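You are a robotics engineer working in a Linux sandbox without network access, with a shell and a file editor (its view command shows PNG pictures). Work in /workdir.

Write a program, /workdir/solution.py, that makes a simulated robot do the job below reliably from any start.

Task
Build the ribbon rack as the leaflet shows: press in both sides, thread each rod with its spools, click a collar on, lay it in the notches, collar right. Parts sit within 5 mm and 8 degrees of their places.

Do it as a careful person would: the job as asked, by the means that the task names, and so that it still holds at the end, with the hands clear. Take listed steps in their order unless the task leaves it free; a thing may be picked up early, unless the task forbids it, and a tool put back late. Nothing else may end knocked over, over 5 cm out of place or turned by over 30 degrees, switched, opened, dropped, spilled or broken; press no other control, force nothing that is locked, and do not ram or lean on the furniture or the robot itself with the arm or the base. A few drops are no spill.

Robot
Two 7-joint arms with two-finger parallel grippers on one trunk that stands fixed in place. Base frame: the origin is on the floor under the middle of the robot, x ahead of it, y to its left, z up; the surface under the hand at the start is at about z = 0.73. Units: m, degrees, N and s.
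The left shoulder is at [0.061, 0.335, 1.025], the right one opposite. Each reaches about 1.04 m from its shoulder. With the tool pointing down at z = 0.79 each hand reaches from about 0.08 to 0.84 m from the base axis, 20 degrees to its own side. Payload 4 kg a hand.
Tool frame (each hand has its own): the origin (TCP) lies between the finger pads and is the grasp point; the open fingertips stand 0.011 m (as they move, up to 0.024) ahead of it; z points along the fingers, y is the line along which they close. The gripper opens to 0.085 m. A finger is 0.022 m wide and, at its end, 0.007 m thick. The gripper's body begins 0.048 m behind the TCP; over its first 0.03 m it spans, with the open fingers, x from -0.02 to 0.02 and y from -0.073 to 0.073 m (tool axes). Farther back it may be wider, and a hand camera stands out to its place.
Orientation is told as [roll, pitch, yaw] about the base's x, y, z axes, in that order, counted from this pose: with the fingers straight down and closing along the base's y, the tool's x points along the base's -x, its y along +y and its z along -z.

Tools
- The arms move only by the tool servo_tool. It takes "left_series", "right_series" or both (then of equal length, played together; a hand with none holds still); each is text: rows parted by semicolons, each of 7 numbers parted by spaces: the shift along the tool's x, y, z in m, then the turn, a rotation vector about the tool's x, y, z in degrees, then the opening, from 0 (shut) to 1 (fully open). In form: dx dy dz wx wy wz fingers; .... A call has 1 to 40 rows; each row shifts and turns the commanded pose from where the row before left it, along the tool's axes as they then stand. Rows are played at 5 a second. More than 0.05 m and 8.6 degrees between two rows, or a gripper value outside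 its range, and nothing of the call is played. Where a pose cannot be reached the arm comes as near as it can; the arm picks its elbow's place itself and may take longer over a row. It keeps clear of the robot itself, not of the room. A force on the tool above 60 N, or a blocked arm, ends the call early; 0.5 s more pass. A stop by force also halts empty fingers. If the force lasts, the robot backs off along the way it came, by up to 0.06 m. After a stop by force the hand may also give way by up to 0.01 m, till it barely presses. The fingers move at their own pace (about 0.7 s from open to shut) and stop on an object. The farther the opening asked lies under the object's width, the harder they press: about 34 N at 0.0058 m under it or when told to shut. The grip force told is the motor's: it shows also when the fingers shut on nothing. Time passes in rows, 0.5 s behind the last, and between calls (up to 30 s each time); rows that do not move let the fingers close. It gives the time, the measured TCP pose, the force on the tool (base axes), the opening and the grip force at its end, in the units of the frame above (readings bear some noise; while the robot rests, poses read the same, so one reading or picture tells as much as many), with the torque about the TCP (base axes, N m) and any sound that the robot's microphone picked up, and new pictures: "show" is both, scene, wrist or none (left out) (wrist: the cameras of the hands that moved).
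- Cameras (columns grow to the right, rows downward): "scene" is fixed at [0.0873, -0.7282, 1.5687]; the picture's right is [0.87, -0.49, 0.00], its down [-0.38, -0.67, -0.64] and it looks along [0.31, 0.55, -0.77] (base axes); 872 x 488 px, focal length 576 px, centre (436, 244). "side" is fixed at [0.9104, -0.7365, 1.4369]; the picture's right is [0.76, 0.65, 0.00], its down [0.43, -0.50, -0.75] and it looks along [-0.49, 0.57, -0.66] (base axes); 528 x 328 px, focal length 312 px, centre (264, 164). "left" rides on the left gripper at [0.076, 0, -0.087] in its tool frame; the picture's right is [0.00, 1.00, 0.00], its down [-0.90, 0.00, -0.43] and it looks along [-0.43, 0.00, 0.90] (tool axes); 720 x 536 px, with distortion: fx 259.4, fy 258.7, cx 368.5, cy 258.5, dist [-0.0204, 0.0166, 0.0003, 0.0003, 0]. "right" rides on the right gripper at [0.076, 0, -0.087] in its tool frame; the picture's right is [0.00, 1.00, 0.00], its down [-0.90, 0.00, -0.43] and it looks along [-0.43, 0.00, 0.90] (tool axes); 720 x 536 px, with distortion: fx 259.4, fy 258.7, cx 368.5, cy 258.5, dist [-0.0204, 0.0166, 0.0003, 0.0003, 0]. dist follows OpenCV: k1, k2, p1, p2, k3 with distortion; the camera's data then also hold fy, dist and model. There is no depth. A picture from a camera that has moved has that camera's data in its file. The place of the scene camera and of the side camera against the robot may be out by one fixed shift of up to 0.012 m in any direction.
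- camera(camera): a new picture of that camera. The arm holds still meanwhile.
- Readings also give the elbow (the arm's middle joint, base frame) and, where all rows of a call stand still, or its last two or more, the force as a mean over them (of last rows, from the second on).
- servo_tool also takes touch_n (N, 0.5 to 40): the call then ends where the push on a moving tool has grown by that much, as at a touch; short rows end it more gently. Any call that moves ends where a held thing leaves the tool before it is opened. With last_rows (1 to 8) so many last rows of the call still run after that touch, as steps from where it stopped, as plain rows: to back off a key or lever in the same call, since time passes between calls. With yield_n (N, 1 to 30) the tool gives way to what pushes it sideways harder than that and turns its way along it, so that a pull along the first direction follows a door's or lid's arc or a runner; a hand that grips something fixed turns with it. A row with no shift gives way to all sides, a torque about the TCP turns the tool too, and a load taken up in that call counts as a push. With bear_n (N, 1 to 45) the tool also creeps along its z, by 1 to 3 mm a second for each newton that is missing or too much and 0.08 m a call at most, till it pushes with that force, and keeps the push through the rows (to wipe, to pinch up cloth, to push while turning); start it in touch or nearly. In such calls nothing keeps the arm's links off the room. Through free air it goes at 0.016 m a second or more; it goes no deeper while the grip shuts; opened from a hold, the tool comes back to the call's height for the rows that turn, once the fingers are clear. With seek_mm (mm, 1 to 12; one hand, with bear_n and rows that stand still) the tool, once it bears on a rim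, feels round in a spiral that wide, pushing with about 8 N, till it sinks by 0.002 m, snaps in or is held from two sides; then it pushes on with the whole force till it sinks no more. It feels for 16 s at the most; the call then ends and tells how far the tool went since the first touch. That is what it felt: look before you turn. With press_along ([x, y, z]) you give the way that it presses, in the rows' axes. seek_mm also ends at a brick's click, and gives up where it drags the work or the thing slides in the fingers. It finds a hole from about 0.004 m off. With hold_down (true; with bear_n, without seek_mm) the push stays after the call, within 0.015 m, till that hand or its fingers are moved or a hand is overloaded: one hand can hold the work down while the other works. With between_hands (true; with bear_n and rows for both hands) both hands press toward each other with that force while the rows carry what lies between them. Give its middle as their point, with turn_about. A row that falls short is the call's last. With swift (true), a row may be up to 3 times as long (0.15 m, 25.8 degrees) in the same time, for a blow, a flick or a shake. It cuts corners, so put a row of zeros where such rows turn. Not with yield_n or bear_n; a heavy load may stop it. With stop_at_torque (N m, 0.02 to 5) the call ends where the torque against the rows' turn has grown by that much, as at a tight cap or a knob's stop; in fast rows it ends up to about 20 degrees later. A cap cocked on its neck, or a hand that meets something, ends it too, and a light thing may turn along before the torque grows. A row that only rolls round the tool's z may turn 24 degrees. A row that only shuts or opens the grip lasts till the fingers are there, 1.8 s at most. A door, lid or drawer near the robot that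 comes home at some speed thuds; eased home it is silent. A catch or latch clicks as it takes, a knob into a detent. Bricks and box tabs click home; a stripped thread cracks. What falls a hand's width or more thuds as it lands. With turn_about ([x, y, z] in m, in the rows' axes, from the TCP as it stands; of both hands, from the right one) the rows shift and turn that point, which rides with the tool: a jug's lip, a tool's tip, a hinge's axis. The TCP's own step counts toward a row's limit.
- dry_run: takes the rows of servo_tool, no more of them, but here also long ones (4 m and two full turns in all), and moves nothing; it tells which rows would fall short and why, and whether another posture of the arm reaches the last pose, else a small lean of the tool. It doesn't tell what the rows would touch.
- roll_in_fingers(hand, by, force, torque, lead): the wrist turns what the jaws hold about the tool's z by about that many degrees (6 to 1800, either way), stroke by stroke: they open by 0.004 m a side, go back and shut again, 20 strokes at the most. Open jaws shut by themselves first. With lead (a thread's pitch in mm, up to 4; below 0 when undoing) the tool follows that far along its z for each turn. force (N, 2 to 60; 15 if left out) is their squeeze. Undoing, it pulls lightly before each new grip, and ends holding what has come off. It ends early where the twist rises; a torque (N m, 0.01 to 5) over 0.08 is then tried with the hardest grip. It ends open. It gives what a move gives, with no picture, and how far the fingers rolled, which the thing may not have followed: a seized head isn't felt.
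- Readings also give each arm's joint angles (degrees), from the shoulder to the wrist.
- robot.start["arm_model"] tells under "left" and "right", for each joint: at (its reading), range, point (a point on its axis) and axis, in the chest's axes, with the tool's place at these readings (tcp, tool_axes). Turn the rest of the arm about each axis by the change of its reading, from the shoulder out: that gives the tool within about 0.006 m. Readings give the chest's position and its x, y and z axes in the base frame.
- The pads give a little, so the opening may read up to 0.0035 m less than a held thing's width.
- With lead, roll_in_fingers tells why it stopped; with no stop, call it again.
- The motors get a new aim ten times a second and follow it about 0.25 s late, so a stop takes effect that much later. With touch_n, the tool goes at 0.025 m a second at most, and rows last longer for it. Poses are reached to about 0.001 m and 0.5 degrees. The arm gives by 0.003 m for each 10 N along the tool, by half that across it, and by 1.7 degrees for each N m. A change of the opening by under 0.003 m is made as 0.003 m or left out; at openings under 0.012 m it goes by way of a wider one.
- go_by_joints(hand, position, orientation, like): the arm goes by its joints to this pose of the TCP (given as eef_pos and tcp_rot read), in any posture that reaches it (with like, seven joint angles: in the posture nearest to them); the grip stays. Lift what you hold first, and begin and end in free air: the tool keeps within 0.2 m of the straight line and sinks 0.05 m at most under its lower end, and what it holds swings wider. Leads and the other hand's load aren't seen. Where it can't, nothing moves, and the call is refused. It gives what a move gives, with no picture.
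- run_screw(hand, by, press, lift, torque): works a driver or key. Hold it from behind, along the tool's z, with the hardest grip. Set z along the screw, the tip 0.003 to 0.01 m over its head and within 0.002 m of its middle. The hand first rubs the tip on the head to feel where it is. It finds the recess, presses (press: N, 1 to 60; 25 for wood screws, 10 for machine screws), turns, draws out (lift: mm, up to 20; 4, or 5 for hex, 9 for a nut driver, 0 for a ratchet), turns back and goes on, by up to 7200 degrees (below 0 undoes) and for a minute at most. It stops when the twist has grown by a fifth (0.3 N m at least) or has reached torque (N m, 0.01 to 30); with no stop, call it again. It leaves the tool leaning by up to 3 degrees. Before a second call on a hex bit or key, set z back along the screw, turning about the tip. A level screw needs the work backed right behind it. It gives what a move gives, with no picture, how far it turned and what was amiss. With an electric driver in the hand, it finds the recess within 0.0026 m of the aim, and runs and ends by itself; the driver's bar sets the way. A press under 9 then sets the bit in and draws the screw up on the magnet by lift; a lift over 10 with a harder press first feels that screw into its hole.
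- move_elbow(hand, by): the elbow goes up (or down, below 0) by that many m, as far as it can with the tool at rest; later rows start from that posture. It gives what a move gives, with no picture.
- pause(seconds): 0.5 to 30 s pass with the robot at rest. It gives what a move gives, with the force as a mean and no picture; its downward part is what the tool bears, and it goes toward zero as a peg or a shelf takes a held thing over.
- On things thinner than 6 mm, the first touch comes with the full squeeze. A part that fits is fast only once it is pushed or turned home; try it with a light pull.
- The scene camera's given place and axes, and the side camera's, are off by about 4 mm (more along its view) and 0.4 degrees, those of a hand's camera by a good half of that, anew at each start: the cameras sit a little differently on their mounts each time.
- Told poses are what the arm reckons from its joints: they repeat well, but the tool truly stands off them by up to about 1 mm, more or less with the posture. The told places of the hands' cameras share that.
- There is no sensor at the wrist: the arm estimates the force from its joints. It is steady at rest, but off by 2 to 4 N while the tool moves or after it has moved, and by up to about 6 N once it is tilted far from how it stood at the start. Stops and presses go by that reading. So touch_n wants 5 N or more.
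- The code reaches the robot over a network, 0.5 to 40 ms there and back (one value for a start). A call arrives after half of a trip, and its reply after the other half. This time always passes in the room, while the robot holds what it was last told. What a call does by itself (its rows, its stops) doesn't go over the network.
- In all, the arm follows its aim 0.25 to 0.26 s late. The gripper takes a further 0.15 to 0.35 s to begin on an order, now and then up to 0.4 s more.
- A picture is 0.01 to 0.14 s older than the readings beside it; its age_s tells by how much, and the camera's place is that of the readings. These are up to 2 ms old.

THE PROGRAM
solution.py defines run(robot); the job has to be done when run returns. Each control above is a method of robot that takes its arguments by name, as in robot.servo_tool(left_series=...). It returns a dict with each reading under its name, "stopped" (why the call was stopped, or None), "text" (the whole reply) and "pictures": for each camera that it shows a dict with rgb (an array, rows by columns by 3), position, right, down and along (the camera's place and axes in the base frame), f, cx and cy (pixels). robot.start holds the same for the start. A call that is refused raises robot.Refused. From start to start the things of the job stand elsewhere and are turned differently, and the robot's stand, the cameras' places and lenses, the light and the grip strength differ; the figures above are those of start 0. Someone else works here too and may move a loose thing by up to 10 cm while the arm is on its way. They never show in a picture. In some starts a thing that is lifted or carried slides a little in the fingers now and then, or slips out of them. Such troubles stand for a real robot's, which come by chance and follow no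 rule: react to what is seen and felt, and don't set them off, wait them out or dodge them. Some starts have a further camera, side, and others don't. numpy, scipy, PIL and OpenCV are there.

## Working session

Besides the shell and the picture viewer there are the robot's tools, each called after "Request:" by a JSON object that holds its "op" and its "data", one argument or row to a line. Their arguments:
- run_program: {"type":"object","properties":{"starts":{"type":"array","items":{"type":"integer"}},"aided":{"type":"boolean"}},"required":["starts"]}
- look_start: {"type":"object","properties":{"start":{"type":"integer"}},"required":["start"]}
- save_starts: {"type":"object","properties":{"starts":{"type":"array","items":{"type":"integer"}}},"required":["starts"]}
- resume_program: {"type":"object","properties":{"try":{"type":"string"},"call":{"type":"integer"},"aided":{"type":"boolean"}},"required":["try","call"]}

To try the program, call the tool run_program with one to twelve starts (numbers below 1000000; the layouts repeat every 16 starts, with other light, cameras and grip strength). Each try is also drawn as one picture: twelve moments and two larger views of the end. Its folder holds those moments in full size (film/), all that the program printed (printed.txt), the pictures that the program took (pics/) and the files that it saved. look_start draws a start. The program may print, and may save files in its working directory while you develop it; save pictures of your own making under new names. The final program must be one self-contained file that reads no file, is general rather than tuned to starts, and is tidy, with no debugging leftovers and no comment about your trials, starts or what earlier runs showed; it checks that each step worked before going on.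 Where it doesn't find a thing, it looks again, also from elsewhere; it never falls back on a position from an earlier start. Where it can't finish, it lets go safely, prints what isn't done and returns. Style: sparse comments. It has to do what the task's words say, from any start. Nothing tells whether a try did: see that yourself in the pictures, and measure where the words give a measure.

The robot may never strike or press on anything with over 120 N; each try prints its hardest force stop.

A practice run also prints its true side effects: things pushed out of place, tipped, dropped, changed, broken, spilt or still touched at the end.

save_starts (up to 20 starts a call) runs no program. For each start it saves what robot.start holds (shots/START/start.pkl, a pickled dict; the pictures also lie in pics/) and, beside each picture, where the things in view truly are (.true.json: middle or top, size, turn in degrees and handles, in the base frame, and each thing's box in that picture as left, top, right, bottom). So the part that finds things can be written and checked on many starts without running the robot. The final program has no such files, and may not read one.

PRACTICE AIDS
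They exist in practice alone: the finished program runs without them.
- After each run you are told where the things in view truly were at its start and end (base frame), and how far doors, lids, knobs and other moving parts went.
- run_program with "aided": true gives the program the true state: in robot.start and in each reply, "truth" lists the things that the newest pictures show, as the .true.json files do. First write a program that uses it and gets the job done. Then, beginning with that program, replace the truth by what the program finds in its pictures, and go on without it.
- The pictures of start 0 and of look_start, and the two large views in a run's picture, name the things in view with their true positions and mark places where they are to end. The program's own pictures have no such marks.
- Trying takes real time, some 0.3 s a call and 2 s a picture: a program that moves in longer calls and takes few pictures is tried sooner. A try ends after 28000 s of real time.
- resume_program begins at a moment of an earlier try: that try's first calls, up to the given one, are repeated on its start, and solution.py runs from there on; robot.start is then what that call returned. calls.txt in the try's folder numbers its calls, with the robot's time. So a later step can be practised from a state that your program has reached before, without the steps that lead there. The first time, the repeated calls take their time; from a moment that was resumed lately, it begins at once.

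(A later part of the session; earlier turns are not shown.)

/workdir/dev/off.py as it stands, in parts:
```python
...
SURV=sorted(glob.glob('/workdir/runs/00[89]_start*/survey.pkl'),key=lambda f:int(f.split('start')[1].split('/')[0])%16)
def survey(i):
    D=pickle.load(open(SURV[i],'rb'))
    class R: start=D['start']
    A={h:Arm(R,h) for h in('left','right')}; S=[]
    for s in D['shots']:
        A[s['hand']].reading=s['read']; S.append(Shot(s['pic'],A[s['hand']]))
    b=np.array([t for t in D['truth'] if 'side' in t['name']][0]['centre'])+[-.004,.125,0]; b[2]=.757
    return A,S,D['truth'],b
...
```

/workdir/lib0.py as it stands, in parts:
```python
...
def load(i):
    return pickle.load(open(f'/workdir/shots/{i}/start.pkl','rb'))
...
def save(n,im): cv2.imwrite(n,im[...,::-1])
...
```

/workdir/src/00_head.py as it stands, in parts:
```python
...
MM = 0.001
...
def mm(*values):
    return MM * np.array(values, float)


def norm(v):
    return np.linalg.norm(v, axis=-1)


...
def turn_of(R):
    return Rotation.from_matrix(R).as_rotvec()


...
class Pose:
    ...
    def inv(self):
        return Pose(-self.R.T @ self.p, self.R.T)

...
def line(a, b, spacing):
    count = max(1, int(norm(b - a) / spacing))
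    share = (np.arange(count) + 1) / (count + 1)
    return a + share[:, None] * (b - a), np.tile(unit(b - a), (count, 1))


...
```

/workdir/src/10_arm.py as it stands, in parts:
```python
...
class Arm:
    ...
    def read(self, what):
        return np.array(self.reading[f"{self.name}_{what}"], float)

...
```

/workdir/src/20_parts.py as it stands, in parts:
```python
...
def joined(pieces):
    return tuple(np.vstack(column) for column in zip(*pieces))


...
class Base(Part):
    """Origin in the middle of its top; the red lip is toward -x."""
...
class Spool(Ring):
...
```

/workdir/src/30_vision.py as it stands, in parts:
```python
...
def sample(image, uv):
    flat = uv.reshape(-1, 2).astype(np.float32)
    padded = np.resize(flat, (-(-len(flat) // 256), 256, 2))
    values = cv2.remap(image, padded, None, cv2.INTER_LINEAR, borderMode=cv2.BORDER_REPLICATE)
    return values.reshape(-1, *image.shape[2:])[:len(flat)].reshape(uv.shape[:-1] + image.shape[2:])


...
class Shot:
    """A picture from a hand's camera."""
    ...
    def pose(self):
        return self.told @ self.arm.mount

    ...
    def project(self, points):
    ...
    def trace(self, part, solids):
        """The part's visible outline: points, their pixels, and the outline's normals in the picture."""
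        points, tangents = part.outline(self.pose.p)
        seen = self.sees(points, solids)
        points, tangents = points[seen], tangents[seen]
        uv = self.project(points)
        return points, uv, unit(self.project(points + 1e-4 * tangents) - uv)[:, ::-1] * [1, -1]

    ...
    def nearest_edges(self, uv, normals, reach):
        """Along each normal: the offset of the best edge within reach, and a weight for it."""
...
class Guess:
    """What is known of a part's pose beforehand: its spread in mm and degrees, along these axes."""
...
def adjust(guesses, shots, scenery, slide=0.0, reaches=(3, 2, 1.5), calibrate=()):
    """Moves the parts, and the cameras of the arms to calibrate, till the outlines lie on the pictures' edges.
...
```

View /workdir/v/m.png

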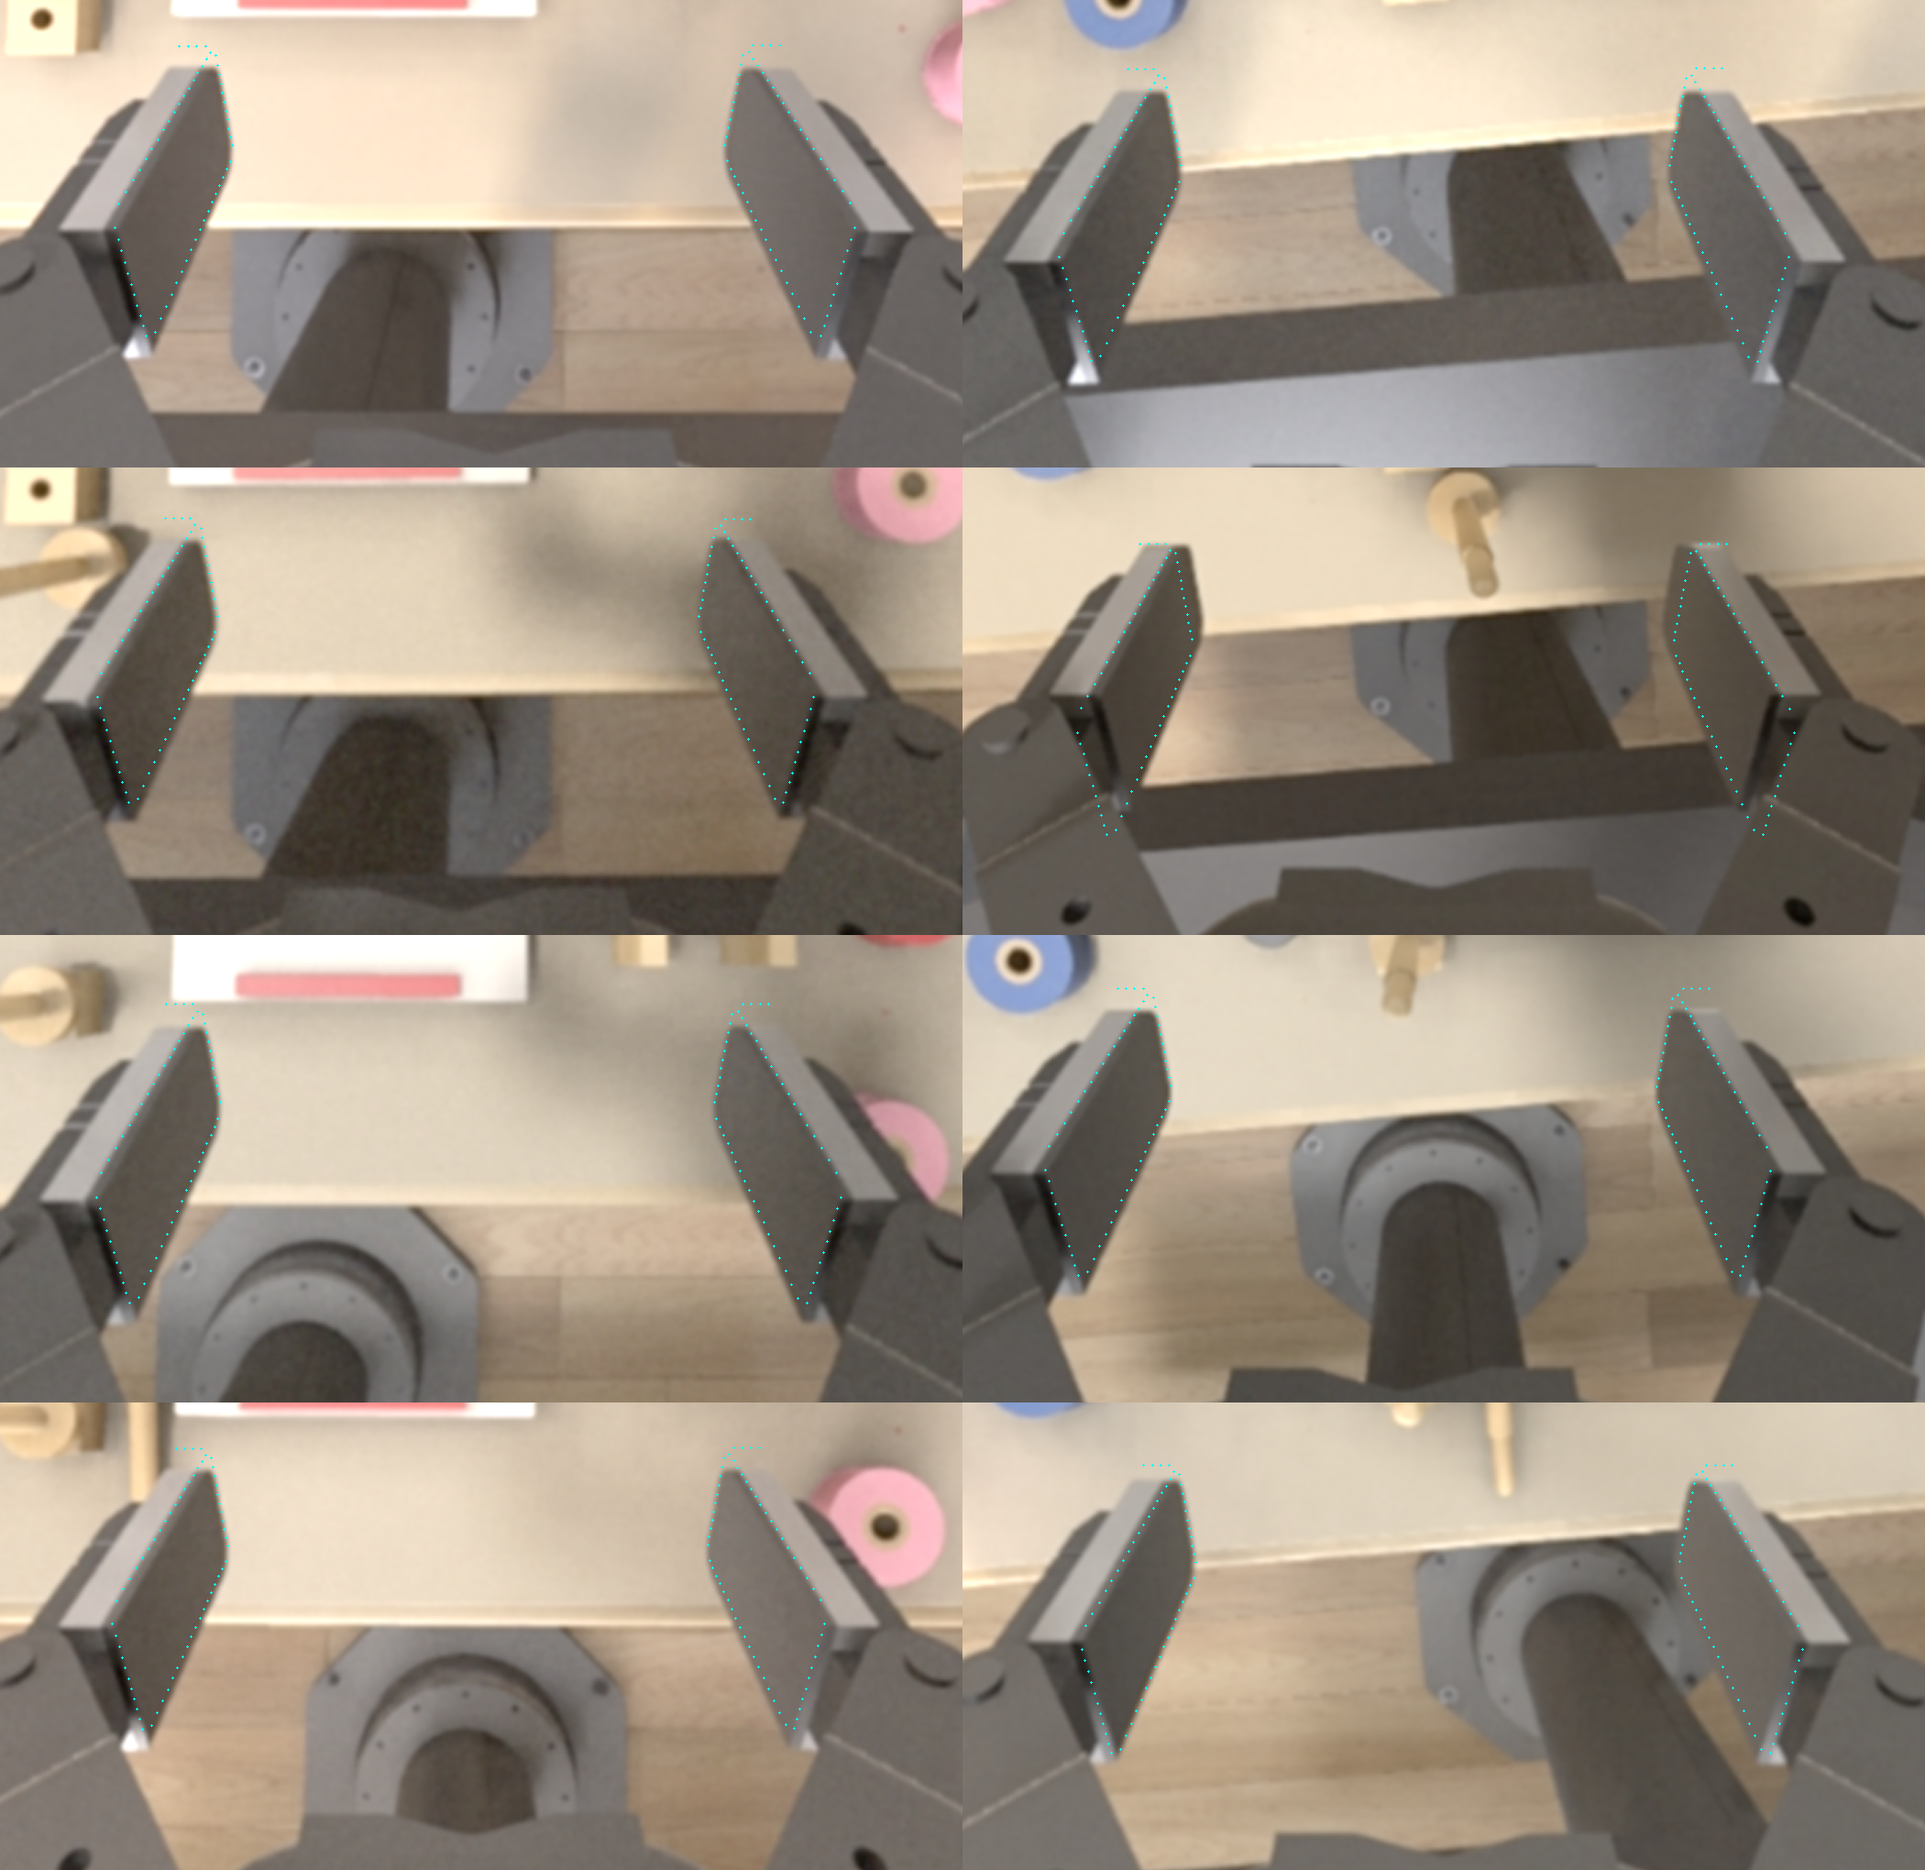

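```bash
cd /workdir && cat > /tmp/t5.py <<'EOF'
exec(open('/workdir/dev/off.py').read())
M={}; acc=0
for i in range(16):
    A,S,T,b=survey(i); arms=list(A.values())
    base=Base(Pose(b)); sp=[Spool(Pose(t['centre'])) for t in T if 'ribbon' in t['name']]
    G=lambda: [Guess(base,(1,1,.01),(.01,.01,5))]+[Guess(s,(1,1,.01),.01) for s in sp]
    adjust(G(),S,[base]+sp,slide=.012,reaches=(3,2,1.5),calibrate=arms)
    for h,a in A.items():
        M[i,h]=(a.mount.p,a.mount.R)
        for sh in S:
            if sh.arm is a:
                Y,Z=np.meshgrid(np.arange(30,70,.1),np.arange(20,-35,-.1))
                X2,Z2=np.meshgrid(np.arange(-20,20,.1),np.arange(20,-35,-.1))
                row=[]
                for k in(-1,1):
                    row.append(sample(sh.image,sh.project(sh.tool@(MM*np.stack([0*Y+11,k*Y,Z],-1)))))
                    row.append(sample(sh.image,sh.project(sh.tool@(MM*np.stack([X2,0*Z2+k*42.6,Z2],-1)))))
                acc=acc+np.hstack(row)
pickle.dump(M,open('dev/mounts.pkl','wb'))
m=np.array([v[0] for v in M.values()])*1e3; print(m.mean(0),m.std(0)); print(np.degrees([turn_of(v[1]) for v in M.values()]).std(0))
im=(acc/acc.max())**.7*255; im=im.astype(np.uint8)
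for z in range(-30,20,5): cv2.line(im,(0,(20-z)*10),(1600,(20-z)*10),(0,200,200),1); cv2.putText(im,str(z),(0,(20-z)*10),0,.5,(255,255,0))
for o,st in((0,30),(400,-20),(800,30),(1200,-20)):
    for d in range(0,40,5): cv2.line(im,(o+d*10,0),(o+d*10,550),(0,200,200),1); cv2.putText(im,str(st+d),(o+d*10,12),0,.45,(255,255,0))
save('v/m.png',im)
EOF
python /tmp/t5.py
```

```text
[ 0.    0.06 -0.73] [1.84 1.66 3.15]
[0.19 0.17 0.15]
```

View /workdir/v/m.png

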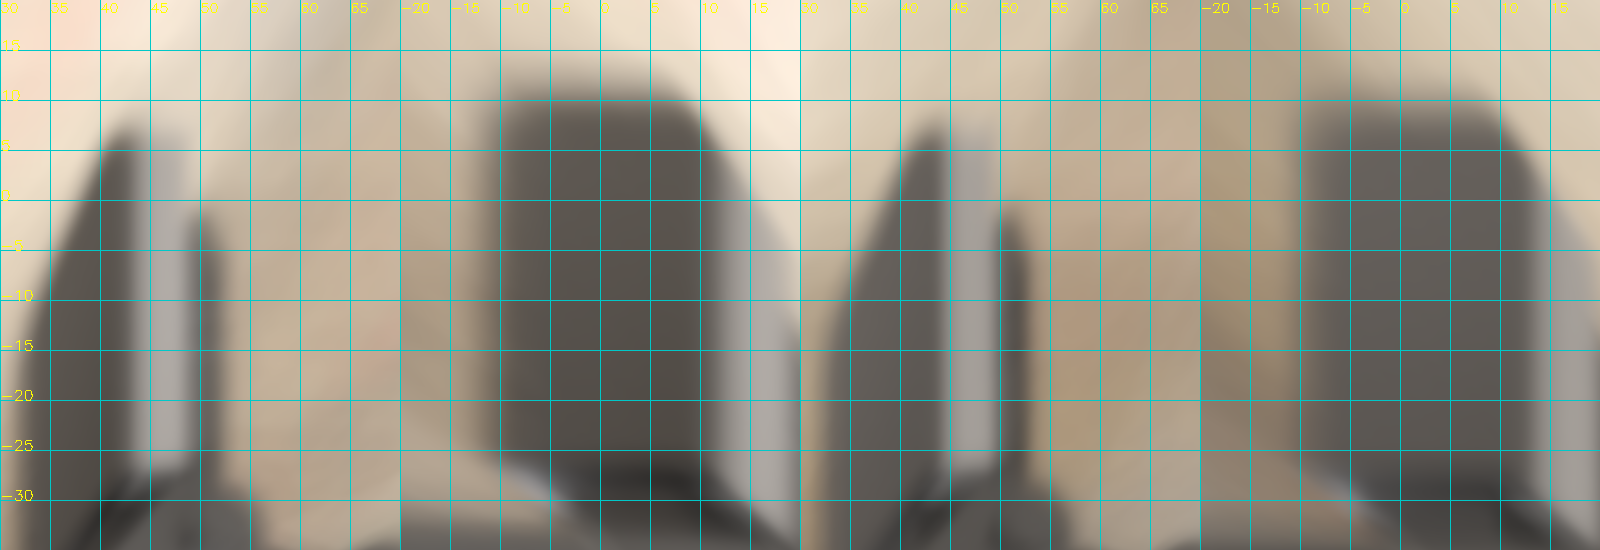

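```bash
cd /workdir && cat > /tmp/t6.py <<'EOF'
exec(open('/workdir/dev/off.py').read())
M=pickle.load(open('dev/mounts.pkl','rb'))
L=[((-11,42.6,-25),(-11,42.6,5)),((-6,42.6,10.8),(7,42.6,10.8)),((11,43.7,-26),(11,43.7,4)),((11,49.3,-26),(11,49.3,5)),((11,44,-27),(11,49,-27)),((11,42.5,7.7),(11,48,7.7))]
class Pads(Part):
    marks=[line(mm(*a)*[1,k,1],mm(*b)*[1,k,1],norm(mm(*a)-mm(*b))/8.5) for a,b in L for k in(-1,1)]
    def own_outline(s,eye): return joined(s.marks)
R=[];E=[]
for i in range(16):
    A,S,T,b=survey(i)
    for h,a in A.items():
        o=[]
        for sh in S:
            if sh.arm is not a: continue
            sh.hand=[]; p=Pads(sh.tool)
            r=adjust([Guess(p,5,.001)],[sh],[],slide=.007,reaches=(6,4,3,2))
            o.append(np.r_[(sh.tool.p-p.pose.p)@sh.pose.R*1e3,r[0]])
            P,uv,n=sh.trace(p,[]); off,w=sh.nearest_edges(uv,n,2); 
            if len(off)==96: R.append(np.median(off.reshape(12,8),1))
        o=np.array(o); d=np.median(o,0); E.append(d[:3]-M[i,h][0]*1e3)
        if i<7: print(i,h,d,o.std(0),M[i,h][0]*1e3)
print(np.median(R,0)); print(np.mean(E,0),np.std(E,0))
EOF
python /tmp/t6.py
```

```text
0 left [-1.03  0.91  2.9   0.84] [0.71 0.25 0.14 0.03] [-0.76  0.57  2.22]
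0 right [-0.05  2.14 -3.97  0.85] [0.23 0.17 0.09 0.06] [-0.21  4.24 -4.15]
1 left [ 0.47 -0.48 -0.65  0.86] [0.85 0.48 0.16 0.03] [-0.04 -0.01 -0.89]
1 right [-1.8   2.39 -0.03  0.85] [0.11 0.43 0.17 0.03] [-2.42  1.67 -0.14]
2 left [-0.3   1.51 -0.84  0.8 ] [0.94 0.39 0.21 0.03] [-0.43  1.35 -2.52]
2 right [ 1.55 -2.71  0.67  0.81] [0.21 0.36 0.1  0.03] [ 1.06 -2.55  0.26]
3 left [-0.04  1.03 -2.98  0.47] [1.74 0.58 1.28 0.07] [-0.28  1.8  -7.85]
3 right [ 1.48  1.71 -2.39  0.74] [0.35 0.34 0.15 0.04] [ 3.16  2.44 -2.55]
4 left [0.72 0.19 2.12 0.79] [0.7  0.45 0.19 0.03] [ 1.6  -0.44  1.65]
4 right [-1.39  1.18  1.31  0.86] [0.19 0.21 0.16 0.02] [-1.37  1.26  0.75]
5 left [ 2.32 -2.26 -0.25  0.86] [0.85 0.76 0.16 0.07] [ 1.96 -1.9  -0.53]
5 right [-2.22  0.68 -1.05  0.4 ] [1.27 0.88 2.3  0.26] [-2.71 -0.66 -5.05]
6 left [-2.46 -2.99  3.24  0.81] [0.66 0.58 0.14 0.03] [-2.02 -3.45  3.31]
6 right [-1.83  0.52  2.58  0.78] [0.21 0.18 0.14 0.03] [-1.22  0.2   2.2 ]
[-0.09 -0.03  0.15 -0.04  0.61 -0.76 -0.47  0.3  -0.1   0.36  0.77 -0.84]
[-0.3   0.16  0.47] [1.16 0.9  1.67]
```

```bash
cd /workdir && cat > /tmp/t7.py <<'EOF'
exec(open('/workdir/dev/off.py').read())
from lib0 import load
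for i in (0,3,5,12):
    A,S,T,b=survey(i); D=pickle.load(open(SURV[i],'rb'))
    for sh,d in zip(S,D['shots']):
        q=sh.tool.inv@sh.told; print(i,sh.arm.name,q.p*1e3,np.degrees(turn_of(q.R)),d['pic']['age_s'])
for i in range(4):
    st=load(i)
    class R: start=st
    for h in('left','right'):
        a=Arm(R,h); sh=Shot(st['pictures'][h],a); q=sh.tool.inv@sh.told; print(i,h,q.p*1e3,np.degrees(turn_of(q.R)),q.R[:,2]*100)
EOF
python /tmp/t7.py
```

```text
0 right [ 75.97   0.2  -86.49] [-19.97 -20.11  88.41] 0.123
0 right [ 75.39   0.02 -86.69] [-19.93 -20.04  88.4 ] 0.115
0 right [ 75.89   0.48 -86.54] [-20.   -20.12  88.37] 0.111
0 right [ 75.77  -0.28 -86.35] [-20.08 -20.07  88.33] 0.106
0 right [ 75.88   0.3  -86.42] [-20.04 -20.11  88.39] 0.127
0 left [ 74.76   0.04 -86.94] [-19.99 -20.11  88.42] 0.109
0 left [ 75.4    1.03 -87.05] [-20.09 -20.01  88.31] 0.126
0 left [ 74.71   0.36 -87.29] [-20.   -20.09  88.41] 0.137
0 left [ 75.05  -0.66 -87.07] [-19.95 -20.06  88.37] 0.123
3 right [ 75.75  -0.25 -86.65] [-19.87 -19.91  88.39] 0.046
3 right [ 76.07   0.09 -86.24] [-20.01 -19.92  88.31] 0.052
3 right [ 75.85  -0.92 -86.35] [-20.   -19.8   88.44] 0.057
3 right [ 75.39  -0.54 -86.87] [-19.94 -19.97  88.45] 0.026
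3 right [ 75.29  -0.45 -86.62] [-19.91 -19.83  88.36] 0.048
3 left [ 76.34   1.   -86.75] [-19.89 -19.92  88.44] 0.03
3 left [ 76.67  -0.37 -86.15] [-19.88 -20.07  88.35] 0.036
3 left [ 76.38   0.96 -86.52] [-19.94 -19.9   88.36] 0.048
3 left [ 75.04   1.2  -86.95] [-20.02 -19.84  88.41] 0.043
5 right [ 75.35   0.65 -86.32] [-20.05 -19.99  88.32] 0.112
5 right [ 74.96   0.2  -86.62] [-19.98 -20.09  88.38] 0.116
5 right [ 75.11   0.58 -86.78] [-19.99 -20.01  88.34] 0.099
5 right [ 76.01   0.68 -86.01] [-20.1  -20.04  88.33] 0.119
5 right [ 75.47   0.55 -86.52] [-20.02 -20.07  88.37] 0.095
5 left [ 74.57  -0.95 -87.17] [-20.   -20.02  88.31] 0.09
5 left [ 74.29   0.49 -87.24] [-20.05 -19.94  88.33] 0.105
5 left [ 74.85  -1.17 -87.3 ] [-20.06 -20.01  88.34] 0.117
5 left [ 76.18  -1.5  -86.57] [-19.97 -20.12  88.33] 0.1
12 right [ 75.23   0.35 -86.76] [-20.12 -19.94  88.34] 0.028
12 right [ 75.1   -0.48 -86.93] [-20.12 -20.05  88.39] 0.046
12 right [ 75.33   0.27 -86.53] [-20.11 -20.    88.41] 0.033
12 right [ 75.56   0.53 -86.3 ] [-20.04 -19.94  88.41] 0.047
12 right [ 75.36   0.73 -86.74] [-20.04 -19.99  88.36] 0.043
12 left [ 75.61  -0.94 -87.1 ] [-20.04 -19.99  88.44] 0.028
12 left [ 74.72  -0.5  -87.25] [-20.03 -19.92  88.35] 0.033
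12 left [ 75.57  -1.08 -86.94] [-20.01 -19.96  88.32] 0.028
12 left [ 75.46  -0.88 -86.88] [-20.08 -19.97  88.37] 0.028
0 left [ 76.4  -0.1 -86.9] [-19.95 -19.84  88.44] [-42.84   0.1   90.36]
0 right [ 75.35  -0.32 -86.73] [-19.97 -19.91  88.38] [-42.94   0.06  90.31]
1 left [ 74.6  -0.3 -86.6] [-20.13 -20.02  88.41] [-43.2    0.1   90.19]
1 right [ 76.1   0.4 -86.5] [-20.16 -20.02  88.38] [-43.23   0.15  90.17]
2 left [ 77.25   0.4  -86.73] [-20.06 -19.93  88.43] [-43.03   0.12  90.27]
2 right [ 75.3   -0.67 -86.5 ] [-20.11 -19.97  88.43] [-43.13   0.13  90.22]
3 left [ 74.8  -0.7 -86.9] [-20.07 -20.08  88.33] [-43.21   0.01  90.18]
3 right [ 75.6    0.56 -86.64] [-20.04 -20.11  88.38] [-43.21  -0.08  90.18]
```

```bash
cd /workdir && ls -la . src dev && cat src/00_head.py src/10_arm.py
```

```text
.:
total 60
drwxr-xr-x  9 agent agent  4096 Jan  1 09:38 .
drwxr-xr-x 22 root  root   4096 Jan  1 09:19 ..
drwxr-xr-x  2 agent agent  4096 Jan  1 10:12 dev
-rw-r--r--  1 agent agent  2417 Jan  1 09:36 lib0.py
-rw-r--r--  1 agent agent   608 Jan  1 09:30 mont.py
drwxr-xr-x  2 agent agent  4096 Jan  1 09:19 pics
drwxr-xr-x 23 agent agent  4096 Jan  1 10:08 runs
drwxr-xr-x 34 agent agent  4096 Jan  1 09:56 shots
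-rw-r--r--  1 agent agent 15342 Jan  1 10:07 solution.py
drwxr-xr-x  2 agent agent  4096 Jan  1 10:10 src
drwxr-xr-x  3 agent agent  4096 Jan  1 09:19 start0
drwxr-xr-x  2 agent agent  4096 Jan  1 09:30 v

dev:
total 72
drwxr-xr-x 2 agent agent 4096 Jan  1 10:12 .
drwxr-xr-x 9 agent agent 4096 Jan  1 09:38 ..
-rw-r--r-- 1 agent agent 4287 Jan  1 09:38 ba.py
-rw-r--r-- 1 agent agent 2045 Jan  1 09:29 base.py
-rw-r--r-- 1 agent agent  293 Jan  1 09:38 cal003.pkl
-rw-r--r-- 1 agent agent 1215 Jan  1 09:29 e1.py
-rw-r--r-- 1 agent agent 1542 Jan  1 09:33 e2.py
-rw-r--r-- 1 agent agent  947 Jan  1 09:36 e3.py
-rw-r--r-- 1 agent agent 2803 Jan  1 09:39 e4.py
-rw-r--r-- 1 agent agent  539 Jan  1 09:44 e4h.py
-rw-r--r-- 1 agent agent 2317 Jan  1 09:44 e5.py
-rw-r--r-- 1 agent agent 2863 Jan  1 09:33 kin0.py
-rw-r--r-- 1 agent agent  883 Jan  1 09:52 m1.py
-rw-r--r-- 1 agent agent 5445 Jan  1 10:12 mounts.pkl
-rw-r--r-- 1 agent agent 1329 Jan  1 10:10 off.py
-rw-r--r-- 1 agent agent 1678 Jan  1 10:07 survey0.py

src:
total 44
drwxr-xr-x 2 agent agent  4096 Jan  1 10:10 .
drwxr-xr-x 9 agent agent  4096 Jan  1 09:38 ..
-rw-r--r-- 1 agent agent  7783 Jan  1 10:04 00_head.py
-rw-r--r-- 1 agent agent  5881 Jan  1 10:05 10_arm.py
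-rw-r--r-- 1 agent agent  5490 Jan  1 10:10 20_parts.py
-rw-r--r-- 1 agent agent 11646 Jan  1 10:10 30_vision.py
"""Builds the ribbon rack: two sides pressed into the base, three threaded rods in their notches."""
import functools
import itertools

import cv2
import numpy as np
from scipy import ndimage
from scipy.optimize import linear_sum_assignment
from scipy.spatial.transform import Rotation

MM = 0.001
AHEAD, LEFT, UP = np.eye(3)
TOOL_DOWN = np.diag([-1.0, 1.0, -1.0])
CAMERA_ON_TOOL = np.array([0.076, 0.0, -0.087])
FULL_GAP = 0.085


class Trouble(Exception):
    """A step did not work out; it may be tried again."""


# ---------------------------------------------------------------- geometry

def vec(*values):
    return np.array(values, float)


def mm(*values):
    return MM * np.array(values, float)


def norm(v):
    return np.linalg.norm(v, axis=-1)


def unit(v):
    return v / np.maximum(norm(v), 1e-12)[..., None]


def turn(rotvec):
    return cv2.Rodrigues(np.asarray(rotvec, float))[0]


def turn_of(R):
    return Rotation.from_matrix(R).as_rotvec()


def about(axis, degrees):
    return turn(axis * np.radians(degrees))


def angle(a, b):
    return np.degrees(np.arccos(np.clip(np.sum(unit(a) * unit(b), -1), -1, 1)))


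def swing(a, b):
    """The least turn that takes direction a to direction b."""
    axis = np.cross(a, b)
    if norm(axis) < 1e-9:
        axis = np.cross(a, [0.3, 0.5, 0.8])
    return about(unit(axis), angle(a, b))


def leaning(azimuth, tilt, camera_on_top=True):
    """Tool axes with the hand `tilt` degrees off the vertical, toward `azimuth` from its fingers."""
    flip = TOOL_DOWN if camera_on_top else np.diag([1.0, -1.0, -1.0])
    return about(UP, azimuth) @ about(LEFT, tilt) @ flip


class Pose:
    def __init__(self, p, R=None):
        self.p = np.array(p, float)
        self.R = np.eye(3) if R is None else np.array(R, float)

    def __matmul__(self, other):
        if isinstance(other, Pose):
            return Pose(self.p + self.R @ other.p, self.R @ other.R)
        return np.asarray(other, float) @ self.R.T + self.p

    @property
    def inv(self):
        return Pose(-self.R.T @ self.p, self.R.T)

    @property
    def axis(self):
        return self.R[:, 2]

    def local(self, points):
        return (np.asarray(points, float) - self.p) @ self.R

    def shifted(self, by):
        return Pose(self.p + by, self.R)

    def advanced(self, by):
        return self.shifted(by * self.axis)

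    def nudged(self, twist):
        return Pose(self.p + twist[:3], turn(twist[3:]) @ self.R)

    def twist_to(self, other):
        return np.r_[other.p - self.p, turn_of(other.R @ self.R.T)]


class Solid:
    """A box, or a cylinder along its own z."""

    def __init__(self, pose, half, is_round=False):
        self.pose, self.half, self.is_round = pose, np.array(half, float), is_round

    def at(self, pose):
        return Solid(pose @ self.pose, self.half, self.is_round)

    def distance(self, points):
        q = self.pose.local(points)
        if self.is_round:
            out = np.stack([np.hypot(q[..., 0], q[..., 1]), np.abs(q[..., 2])], -1) - self.half[1:]
        else:
            out = np.abs(q) - self.half
        return norm(np.maximum(out, 0)) + np.minimum(out.max(-1), 0)

    def hides(self, eye, points, grown):
        half = self.half + grown
        start = self.pose.local(eye)
        ray = self.pose.local(points) - start + 1e-12
        near, far = (-half - start) / ray, (half - start) / ray
        enter, leave = np.minimum(near, far), np.maximum(near, far)
        if self.is_round:
            a, b = np.sum(ray[:, :2] ** 2, 1), ray[:, :2] @ start[:2]
            root = np.sqrt(np.maximum(b * b - a * (start[:2] @ start[:2] - half[0] ** 2), 0))
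            enter[:, :2], leave[:, :2] = ((-b - root) / a)[:, None], ((-b + root) / a)[:, None]
        return np.maximum(enter.max(1), 0) < np.minimum(leave.min(1), 1)

    def beads(self):
        """Balls (x, y, z, radius) that fill the solid, with bare points on its corners."""
        r = self.half.min()
        steps = [np.linspace(r - h, h - r, 1 + int(np.ceil(1.4 * (h - r) / r))) for h in self.half]
        centres = np.array(list(itertools.product(*steps)))
        corners = np.array(list(itertools.product((-1, 1), repeat=3))) * self.half
        if self.is_round:
            spokes = circle(1, 0, 12)[0]
            if self.half[0] > r:
                centres = spokes * (self.half[0] - r)
            corners = np.vstack([spokes * self.half[0] + end * self.half[2] * UP for end in (-1, 1)])
        return np.c_[self.pose @ np.vstack([centres, corners]), [r] * len(centres) + [0] * len(corners)]


def box(x, y, z):
    """From the spans along x, y and z in mm."""
    spans = np.sort(mm(x, y, z))
    return Solid(Pose(spans.mean(1)), np.ptp(spans, axis=1) / 2)


def drum(radius, low, high):
    return Solid(Pose(mm(0, 0, (low + high) / 2)), mm(radius, radius, (high - low) / 2), True)


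def circle(radius, height, count):
    """Points on a circle round z, and its tangents there."""
    a = np.arange(count) * 2 * np.pi / count
    spokes = np.c_[np.cos(a), np.sin(a), 0 * a]
    return radius * spokes + height * UP, np.cross(UP, spokes)


def line(a, b, spacing):
    count = max(1, int(norm(b - a) / spacing))
    share = (np.arange(count) + 1) / (count + 1)
    return a + share[:, None] * (b - a), np.tile(unit(b - a), (count, 1))


def clearance(tools, beads, solids, enough=0.03):
    """For each tool pose, the least distance from the beads that ride with it to the solids."""
    R, p = np.array([t.R for t in tools]), np.array([t.p for t in tools])
    points = (beads[:, :3] @ R.transpose(0, 2, 1) + p[:, None]).reshape(-1, 3)
    radii = np.tile(beads[:, 3], len(tools))
    low, high = (points - radii[:, None] - enough).T.copy(), (points + radii[:, None] + enough).T.copy()
    least = np.full(len(points), enough)
    for solid in solids:
        extent = np.abs(solid.pose.R) @ solid.half
        near = np.flatnonzero(low[2] < solid.pose.p[2] + extent[2])
        for i in (1, 0):
            near = near[(low[i, near] < solid.pose.p[i] + extent[i]) & (high[i, near] > solid.pose.p[i] - extent[i])]
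        if len(near):
            least[near] = np.minimum(least[near], solid.distance(points[near]) - radii[near])
    return least.reshape(len(tools), -1).min(1)


# ---------------------------------------------------------------- the hand's shape

def fingertip(gap):
    """How far the fingertips stand ahead of the TCP."""
    return np.interp(gap, mm(0, 20, 40, 55, 70, 85), mm(24, 23.7, 22, 19.7, 16.2, 11))


@functools.lru_cache(None)
def hand_solids(gap_mm):
    """Fingers, palm, camera and wrist in the tool frame; the first ten are the fingers."""
    def link(a, b, width, thickness):
        a, b = mm(0, *a), mm(0, *b)
        return Solid(Pose((a + b) / 2, swing(UP, b - a)), [width * MM / 2, thickness * MM / 2, norm(b - a) / 2 + 4 * MM])

    h, t = gap_mm / 2, fingertip(gap_mm * MM) / MM
    elbow = (58 + 8 * gap_mm / 85, -65 - 25 * gap_mm / 85)
    finger = [box((-11, 11), (h, h + 7), (t - 37, t)), box((-9, 9), (h + 3, h + 14), (t - 42, t - 6)),
              link((h + 9, t - 30), (h + 26, t - 50), 24, 13), link((h + 26, t - 50), elbow, 28, 14),
              link((13, -78), (h + 7.5, t - 44), 40, 12)]
    mirror = Pose(np.zeros(3), about(UP, 180))
    body = [box((-20, 20), (-26, 26), (-90, -49)), box((-20, 20), (-62, 62), (-108, -68)), drum(38, -150, -88),
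            drum(48, -350, -135), box((62, 96), (-20, 20), (-117, -84)), box((30, 80), (-20, 20), (-140, -100)),
            box((-56, -30), (-20, 20), (-120, -82)), box((30, 80), (-47, 47), (-165, -138))]
    return finger + [part.at(mirror) for part in finger] + body


@functools.lru_cache(None)
def hand_beads(gap_mm):
    return np.vstack([solid.beads() for solid in hand_solids(gap_mm)])


# ---------------------------------------------------------------- one arm

def bend(angles):
    """Turns about z, y and z in a row, for an array of such triples."""
    return Rotation.from_euler("ZYZ", angles, degrees=True).as_matrix()


def resample(path, step, degrees):
    """Poses along the path, at most so far apart, easing in and out."""
    twists = [a.twist_to(b) for a, b in zip(path, path[1:])]
    ends = np.cumsum([0] + [max(norm(t[:3]) / step, np.degrees(norm(t[3:])) / degrees, 1e-6) for t in twists])
    pace = np.ones(int(np.ceil(ends[-1] + 0.99)) if ends[-1] > 0.5 else 1)
    pace[[0, -1]] = 0.5
    poses = []
    for s in np.cumsum(pace) / pace.sum() * ends[-1]:
        i = min(np.searchsorted(ends, s) - 1, len(twists) - 1)
        poses.append(path[i].nudged(twists[i] * (s - ends[i]) / (ends[i + 1] - ends[i])))
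    return poses


class Arm:
    def __init__(self, robot, name):
        self.robot, self.name, self.reading = robot, name, robot.start
        self.opening = min(self.gap, FULL_GAP)
        self.mount = Pose(np.zeros(3))
        self.held = self.hold = None
        self.heard = ""
        model = robot.start["arm_model"][name]
        chest = Pose(robot.start["chest position"], np.transpose(robot.start["chest axes"]))
        points, axes = chest @ model["point"], np.array(model["axis"]) @ chest.R.T
        self.shoulder = points[1]
        links = np.diff([points[1], points[3], points[5], chest @ model["tcp"]], axis=0)
        self.lengths = norm(links)
        self.signs = np.sign([axes[0] @ UP, 1, 1, 1, axes[4] @ links[1], 1, axes[6] @ links[2]])

    def read(self, what):
        return np.array(self.reading[f"{self.name}_{what}"], float)

    @property
    def pose(self):
        axes = Rotation.from_euler("xyz", self.read("tcp_rot"), degrees=True).as_matrix()
        return Pose(self.read("eef_pos"), axes @ TOOL_DOWN)

    @property
    def gap(self):
        return float(self.read("finger_gap"))

    @property
    def force(self):
        return self.read("contact_force")

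    @property
    def joints(self):
        return self.read("joint angles") * self.signs

    def postures(self, tools):
        """Joint angles that reach these poses with the elbow up."""
        R = np.array([t.R for t in tools])
        upper, fore, hand = self.lengths
        wrist = np.array([t.p for t in tools]) - hand * R[:, :, 2] - self.shoulder
        elbow = np.arccos(np.clip((norm(wrist) ** 2 - upper ** 2 - fore ** 2) / (2 * upper * fore), -1, 1))
        lift = np.arctan2(norm(wrist[:, :2]), wrist[:, 2]) - np.arctan2(fore * np.sin(elbow), upper + fore * np.cos(elbow))
        heading, lift, elbow = np.degrees([np.arctan2(wrist[:, 1], wrist[:, 0]), lift, elbow])
        M = bend(np.c_[heading, lift + elbow, 0 * lift]).transpose(0, 2, 1) @ R
        rest = [np.arctan2(M[:, 1, 2], M[:, 0, 2]), np.arccos(np.clip(M[:, 2, 2], -1, 1)), np.arctan2(-M[:, 2, 1], M[:, 2, 0])]
        return np.c_[heading, lift, 0 * lift, elbow, np.degrees(rest).T]

    def strain(self, tools):
        """0 for poses that come easily, above 1 for those out of reach."""
        q = np.abs(self.postures(tools))
        return np.max([(45 - q[:, 3]) / 27, (q[:, 3] - 120) / 22, (q[:, 4] - 100) / 60, (q[:, 5] - 90) / 22,
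                       (25 - q[:, 5]) / 30, (q[:, 6] - 125) / 40, 0 * q[:, 0]], axis=0)

    def sweep(self, start, end, count):
        """Tool axes from start to end that unwind the wrist on the way."""
        wrists = np.array([self.joints[4:], self.postures([end])[0, 4:]]) + [0, 0, 180]
        first, last = np.array([start.R, end.R]) @ bend(wrists).transpose(0, 2, 1)
        return [turn(s * turn_of(last @ first.T)) @ first @ bend(wrists[0] + s * (wrists[1] - wrists[0]))
                for s in np.linspace(0, 1, count)]

    def rows(self, start, poses):
        rows = [[*a.local(b.p), *np.degrees(turn_of(a.R.T @ b.R)), self.opening / FULL_GAP]
                for a, b in zip([start] + poses, poses)]
        return {f"{self.name}_series": ";".join(" ".join(f"{value:.5f}" for value in row) for row in rows)}

    def note(self, reading):
        self.reading = reading
        self.heard += "".join(text for text in reading["text"].splitlines() if text.startswith("heard"))
        return reading["stopped"]

    def play(self, poses, **options):
        """Returns why the rows were stopped, if they were."""
        start = self.pose
        for i in range(0, len(poses), 40):
            stopped = self.note(self.robot.servo_tool(**self.rows(start, poses[i:i + 40]), **options))
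            if stopped:
                return stopped
            start = poses[i:i + 40][-1]

    def reaches(self, path):
        poses = resample([self.pose] + path, 0.08, 20)
        reply = self.robot.dry_run(**self.rows(self.pose, poses[::-1][::1 + len(poses) // 40][::-1]))
        return "would fall short" not in reply["text"]

    def move(self, *path, speed=0.2, **options):
        return self.play(resample([self.pose, *path], speed / 5, 6.5 if self.held else 8), **options)

    def swing_to(self, target):
        orientation = Rotation.from_matrix(target.R @ TOOL_DOWN).as_euler("xyz", degrees=True)
        like = self.postures([target])[0] * self.signs
        try:
            return self.note(self.robot.go_by_joints(hand=self.name, position=target.p.tolist(),
                                                     orientation=orientation.tolist(), like=like.tolist()))
        except self.robot.Refused as refusal:
            return str(refusal)

    def set_fingers(self, opening):
        self.opening = float(np.clip(opening, 0, FULL_GAP))
        self.play([self.pose] * 2)

    def beads(self):
        beads = hand_beads(round(self.gap / MM))
        if self.held:
            beads = np.vstack([beads] + [solid.at(self.hold).beads() for solid in self.held.shape])
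        return beads
```

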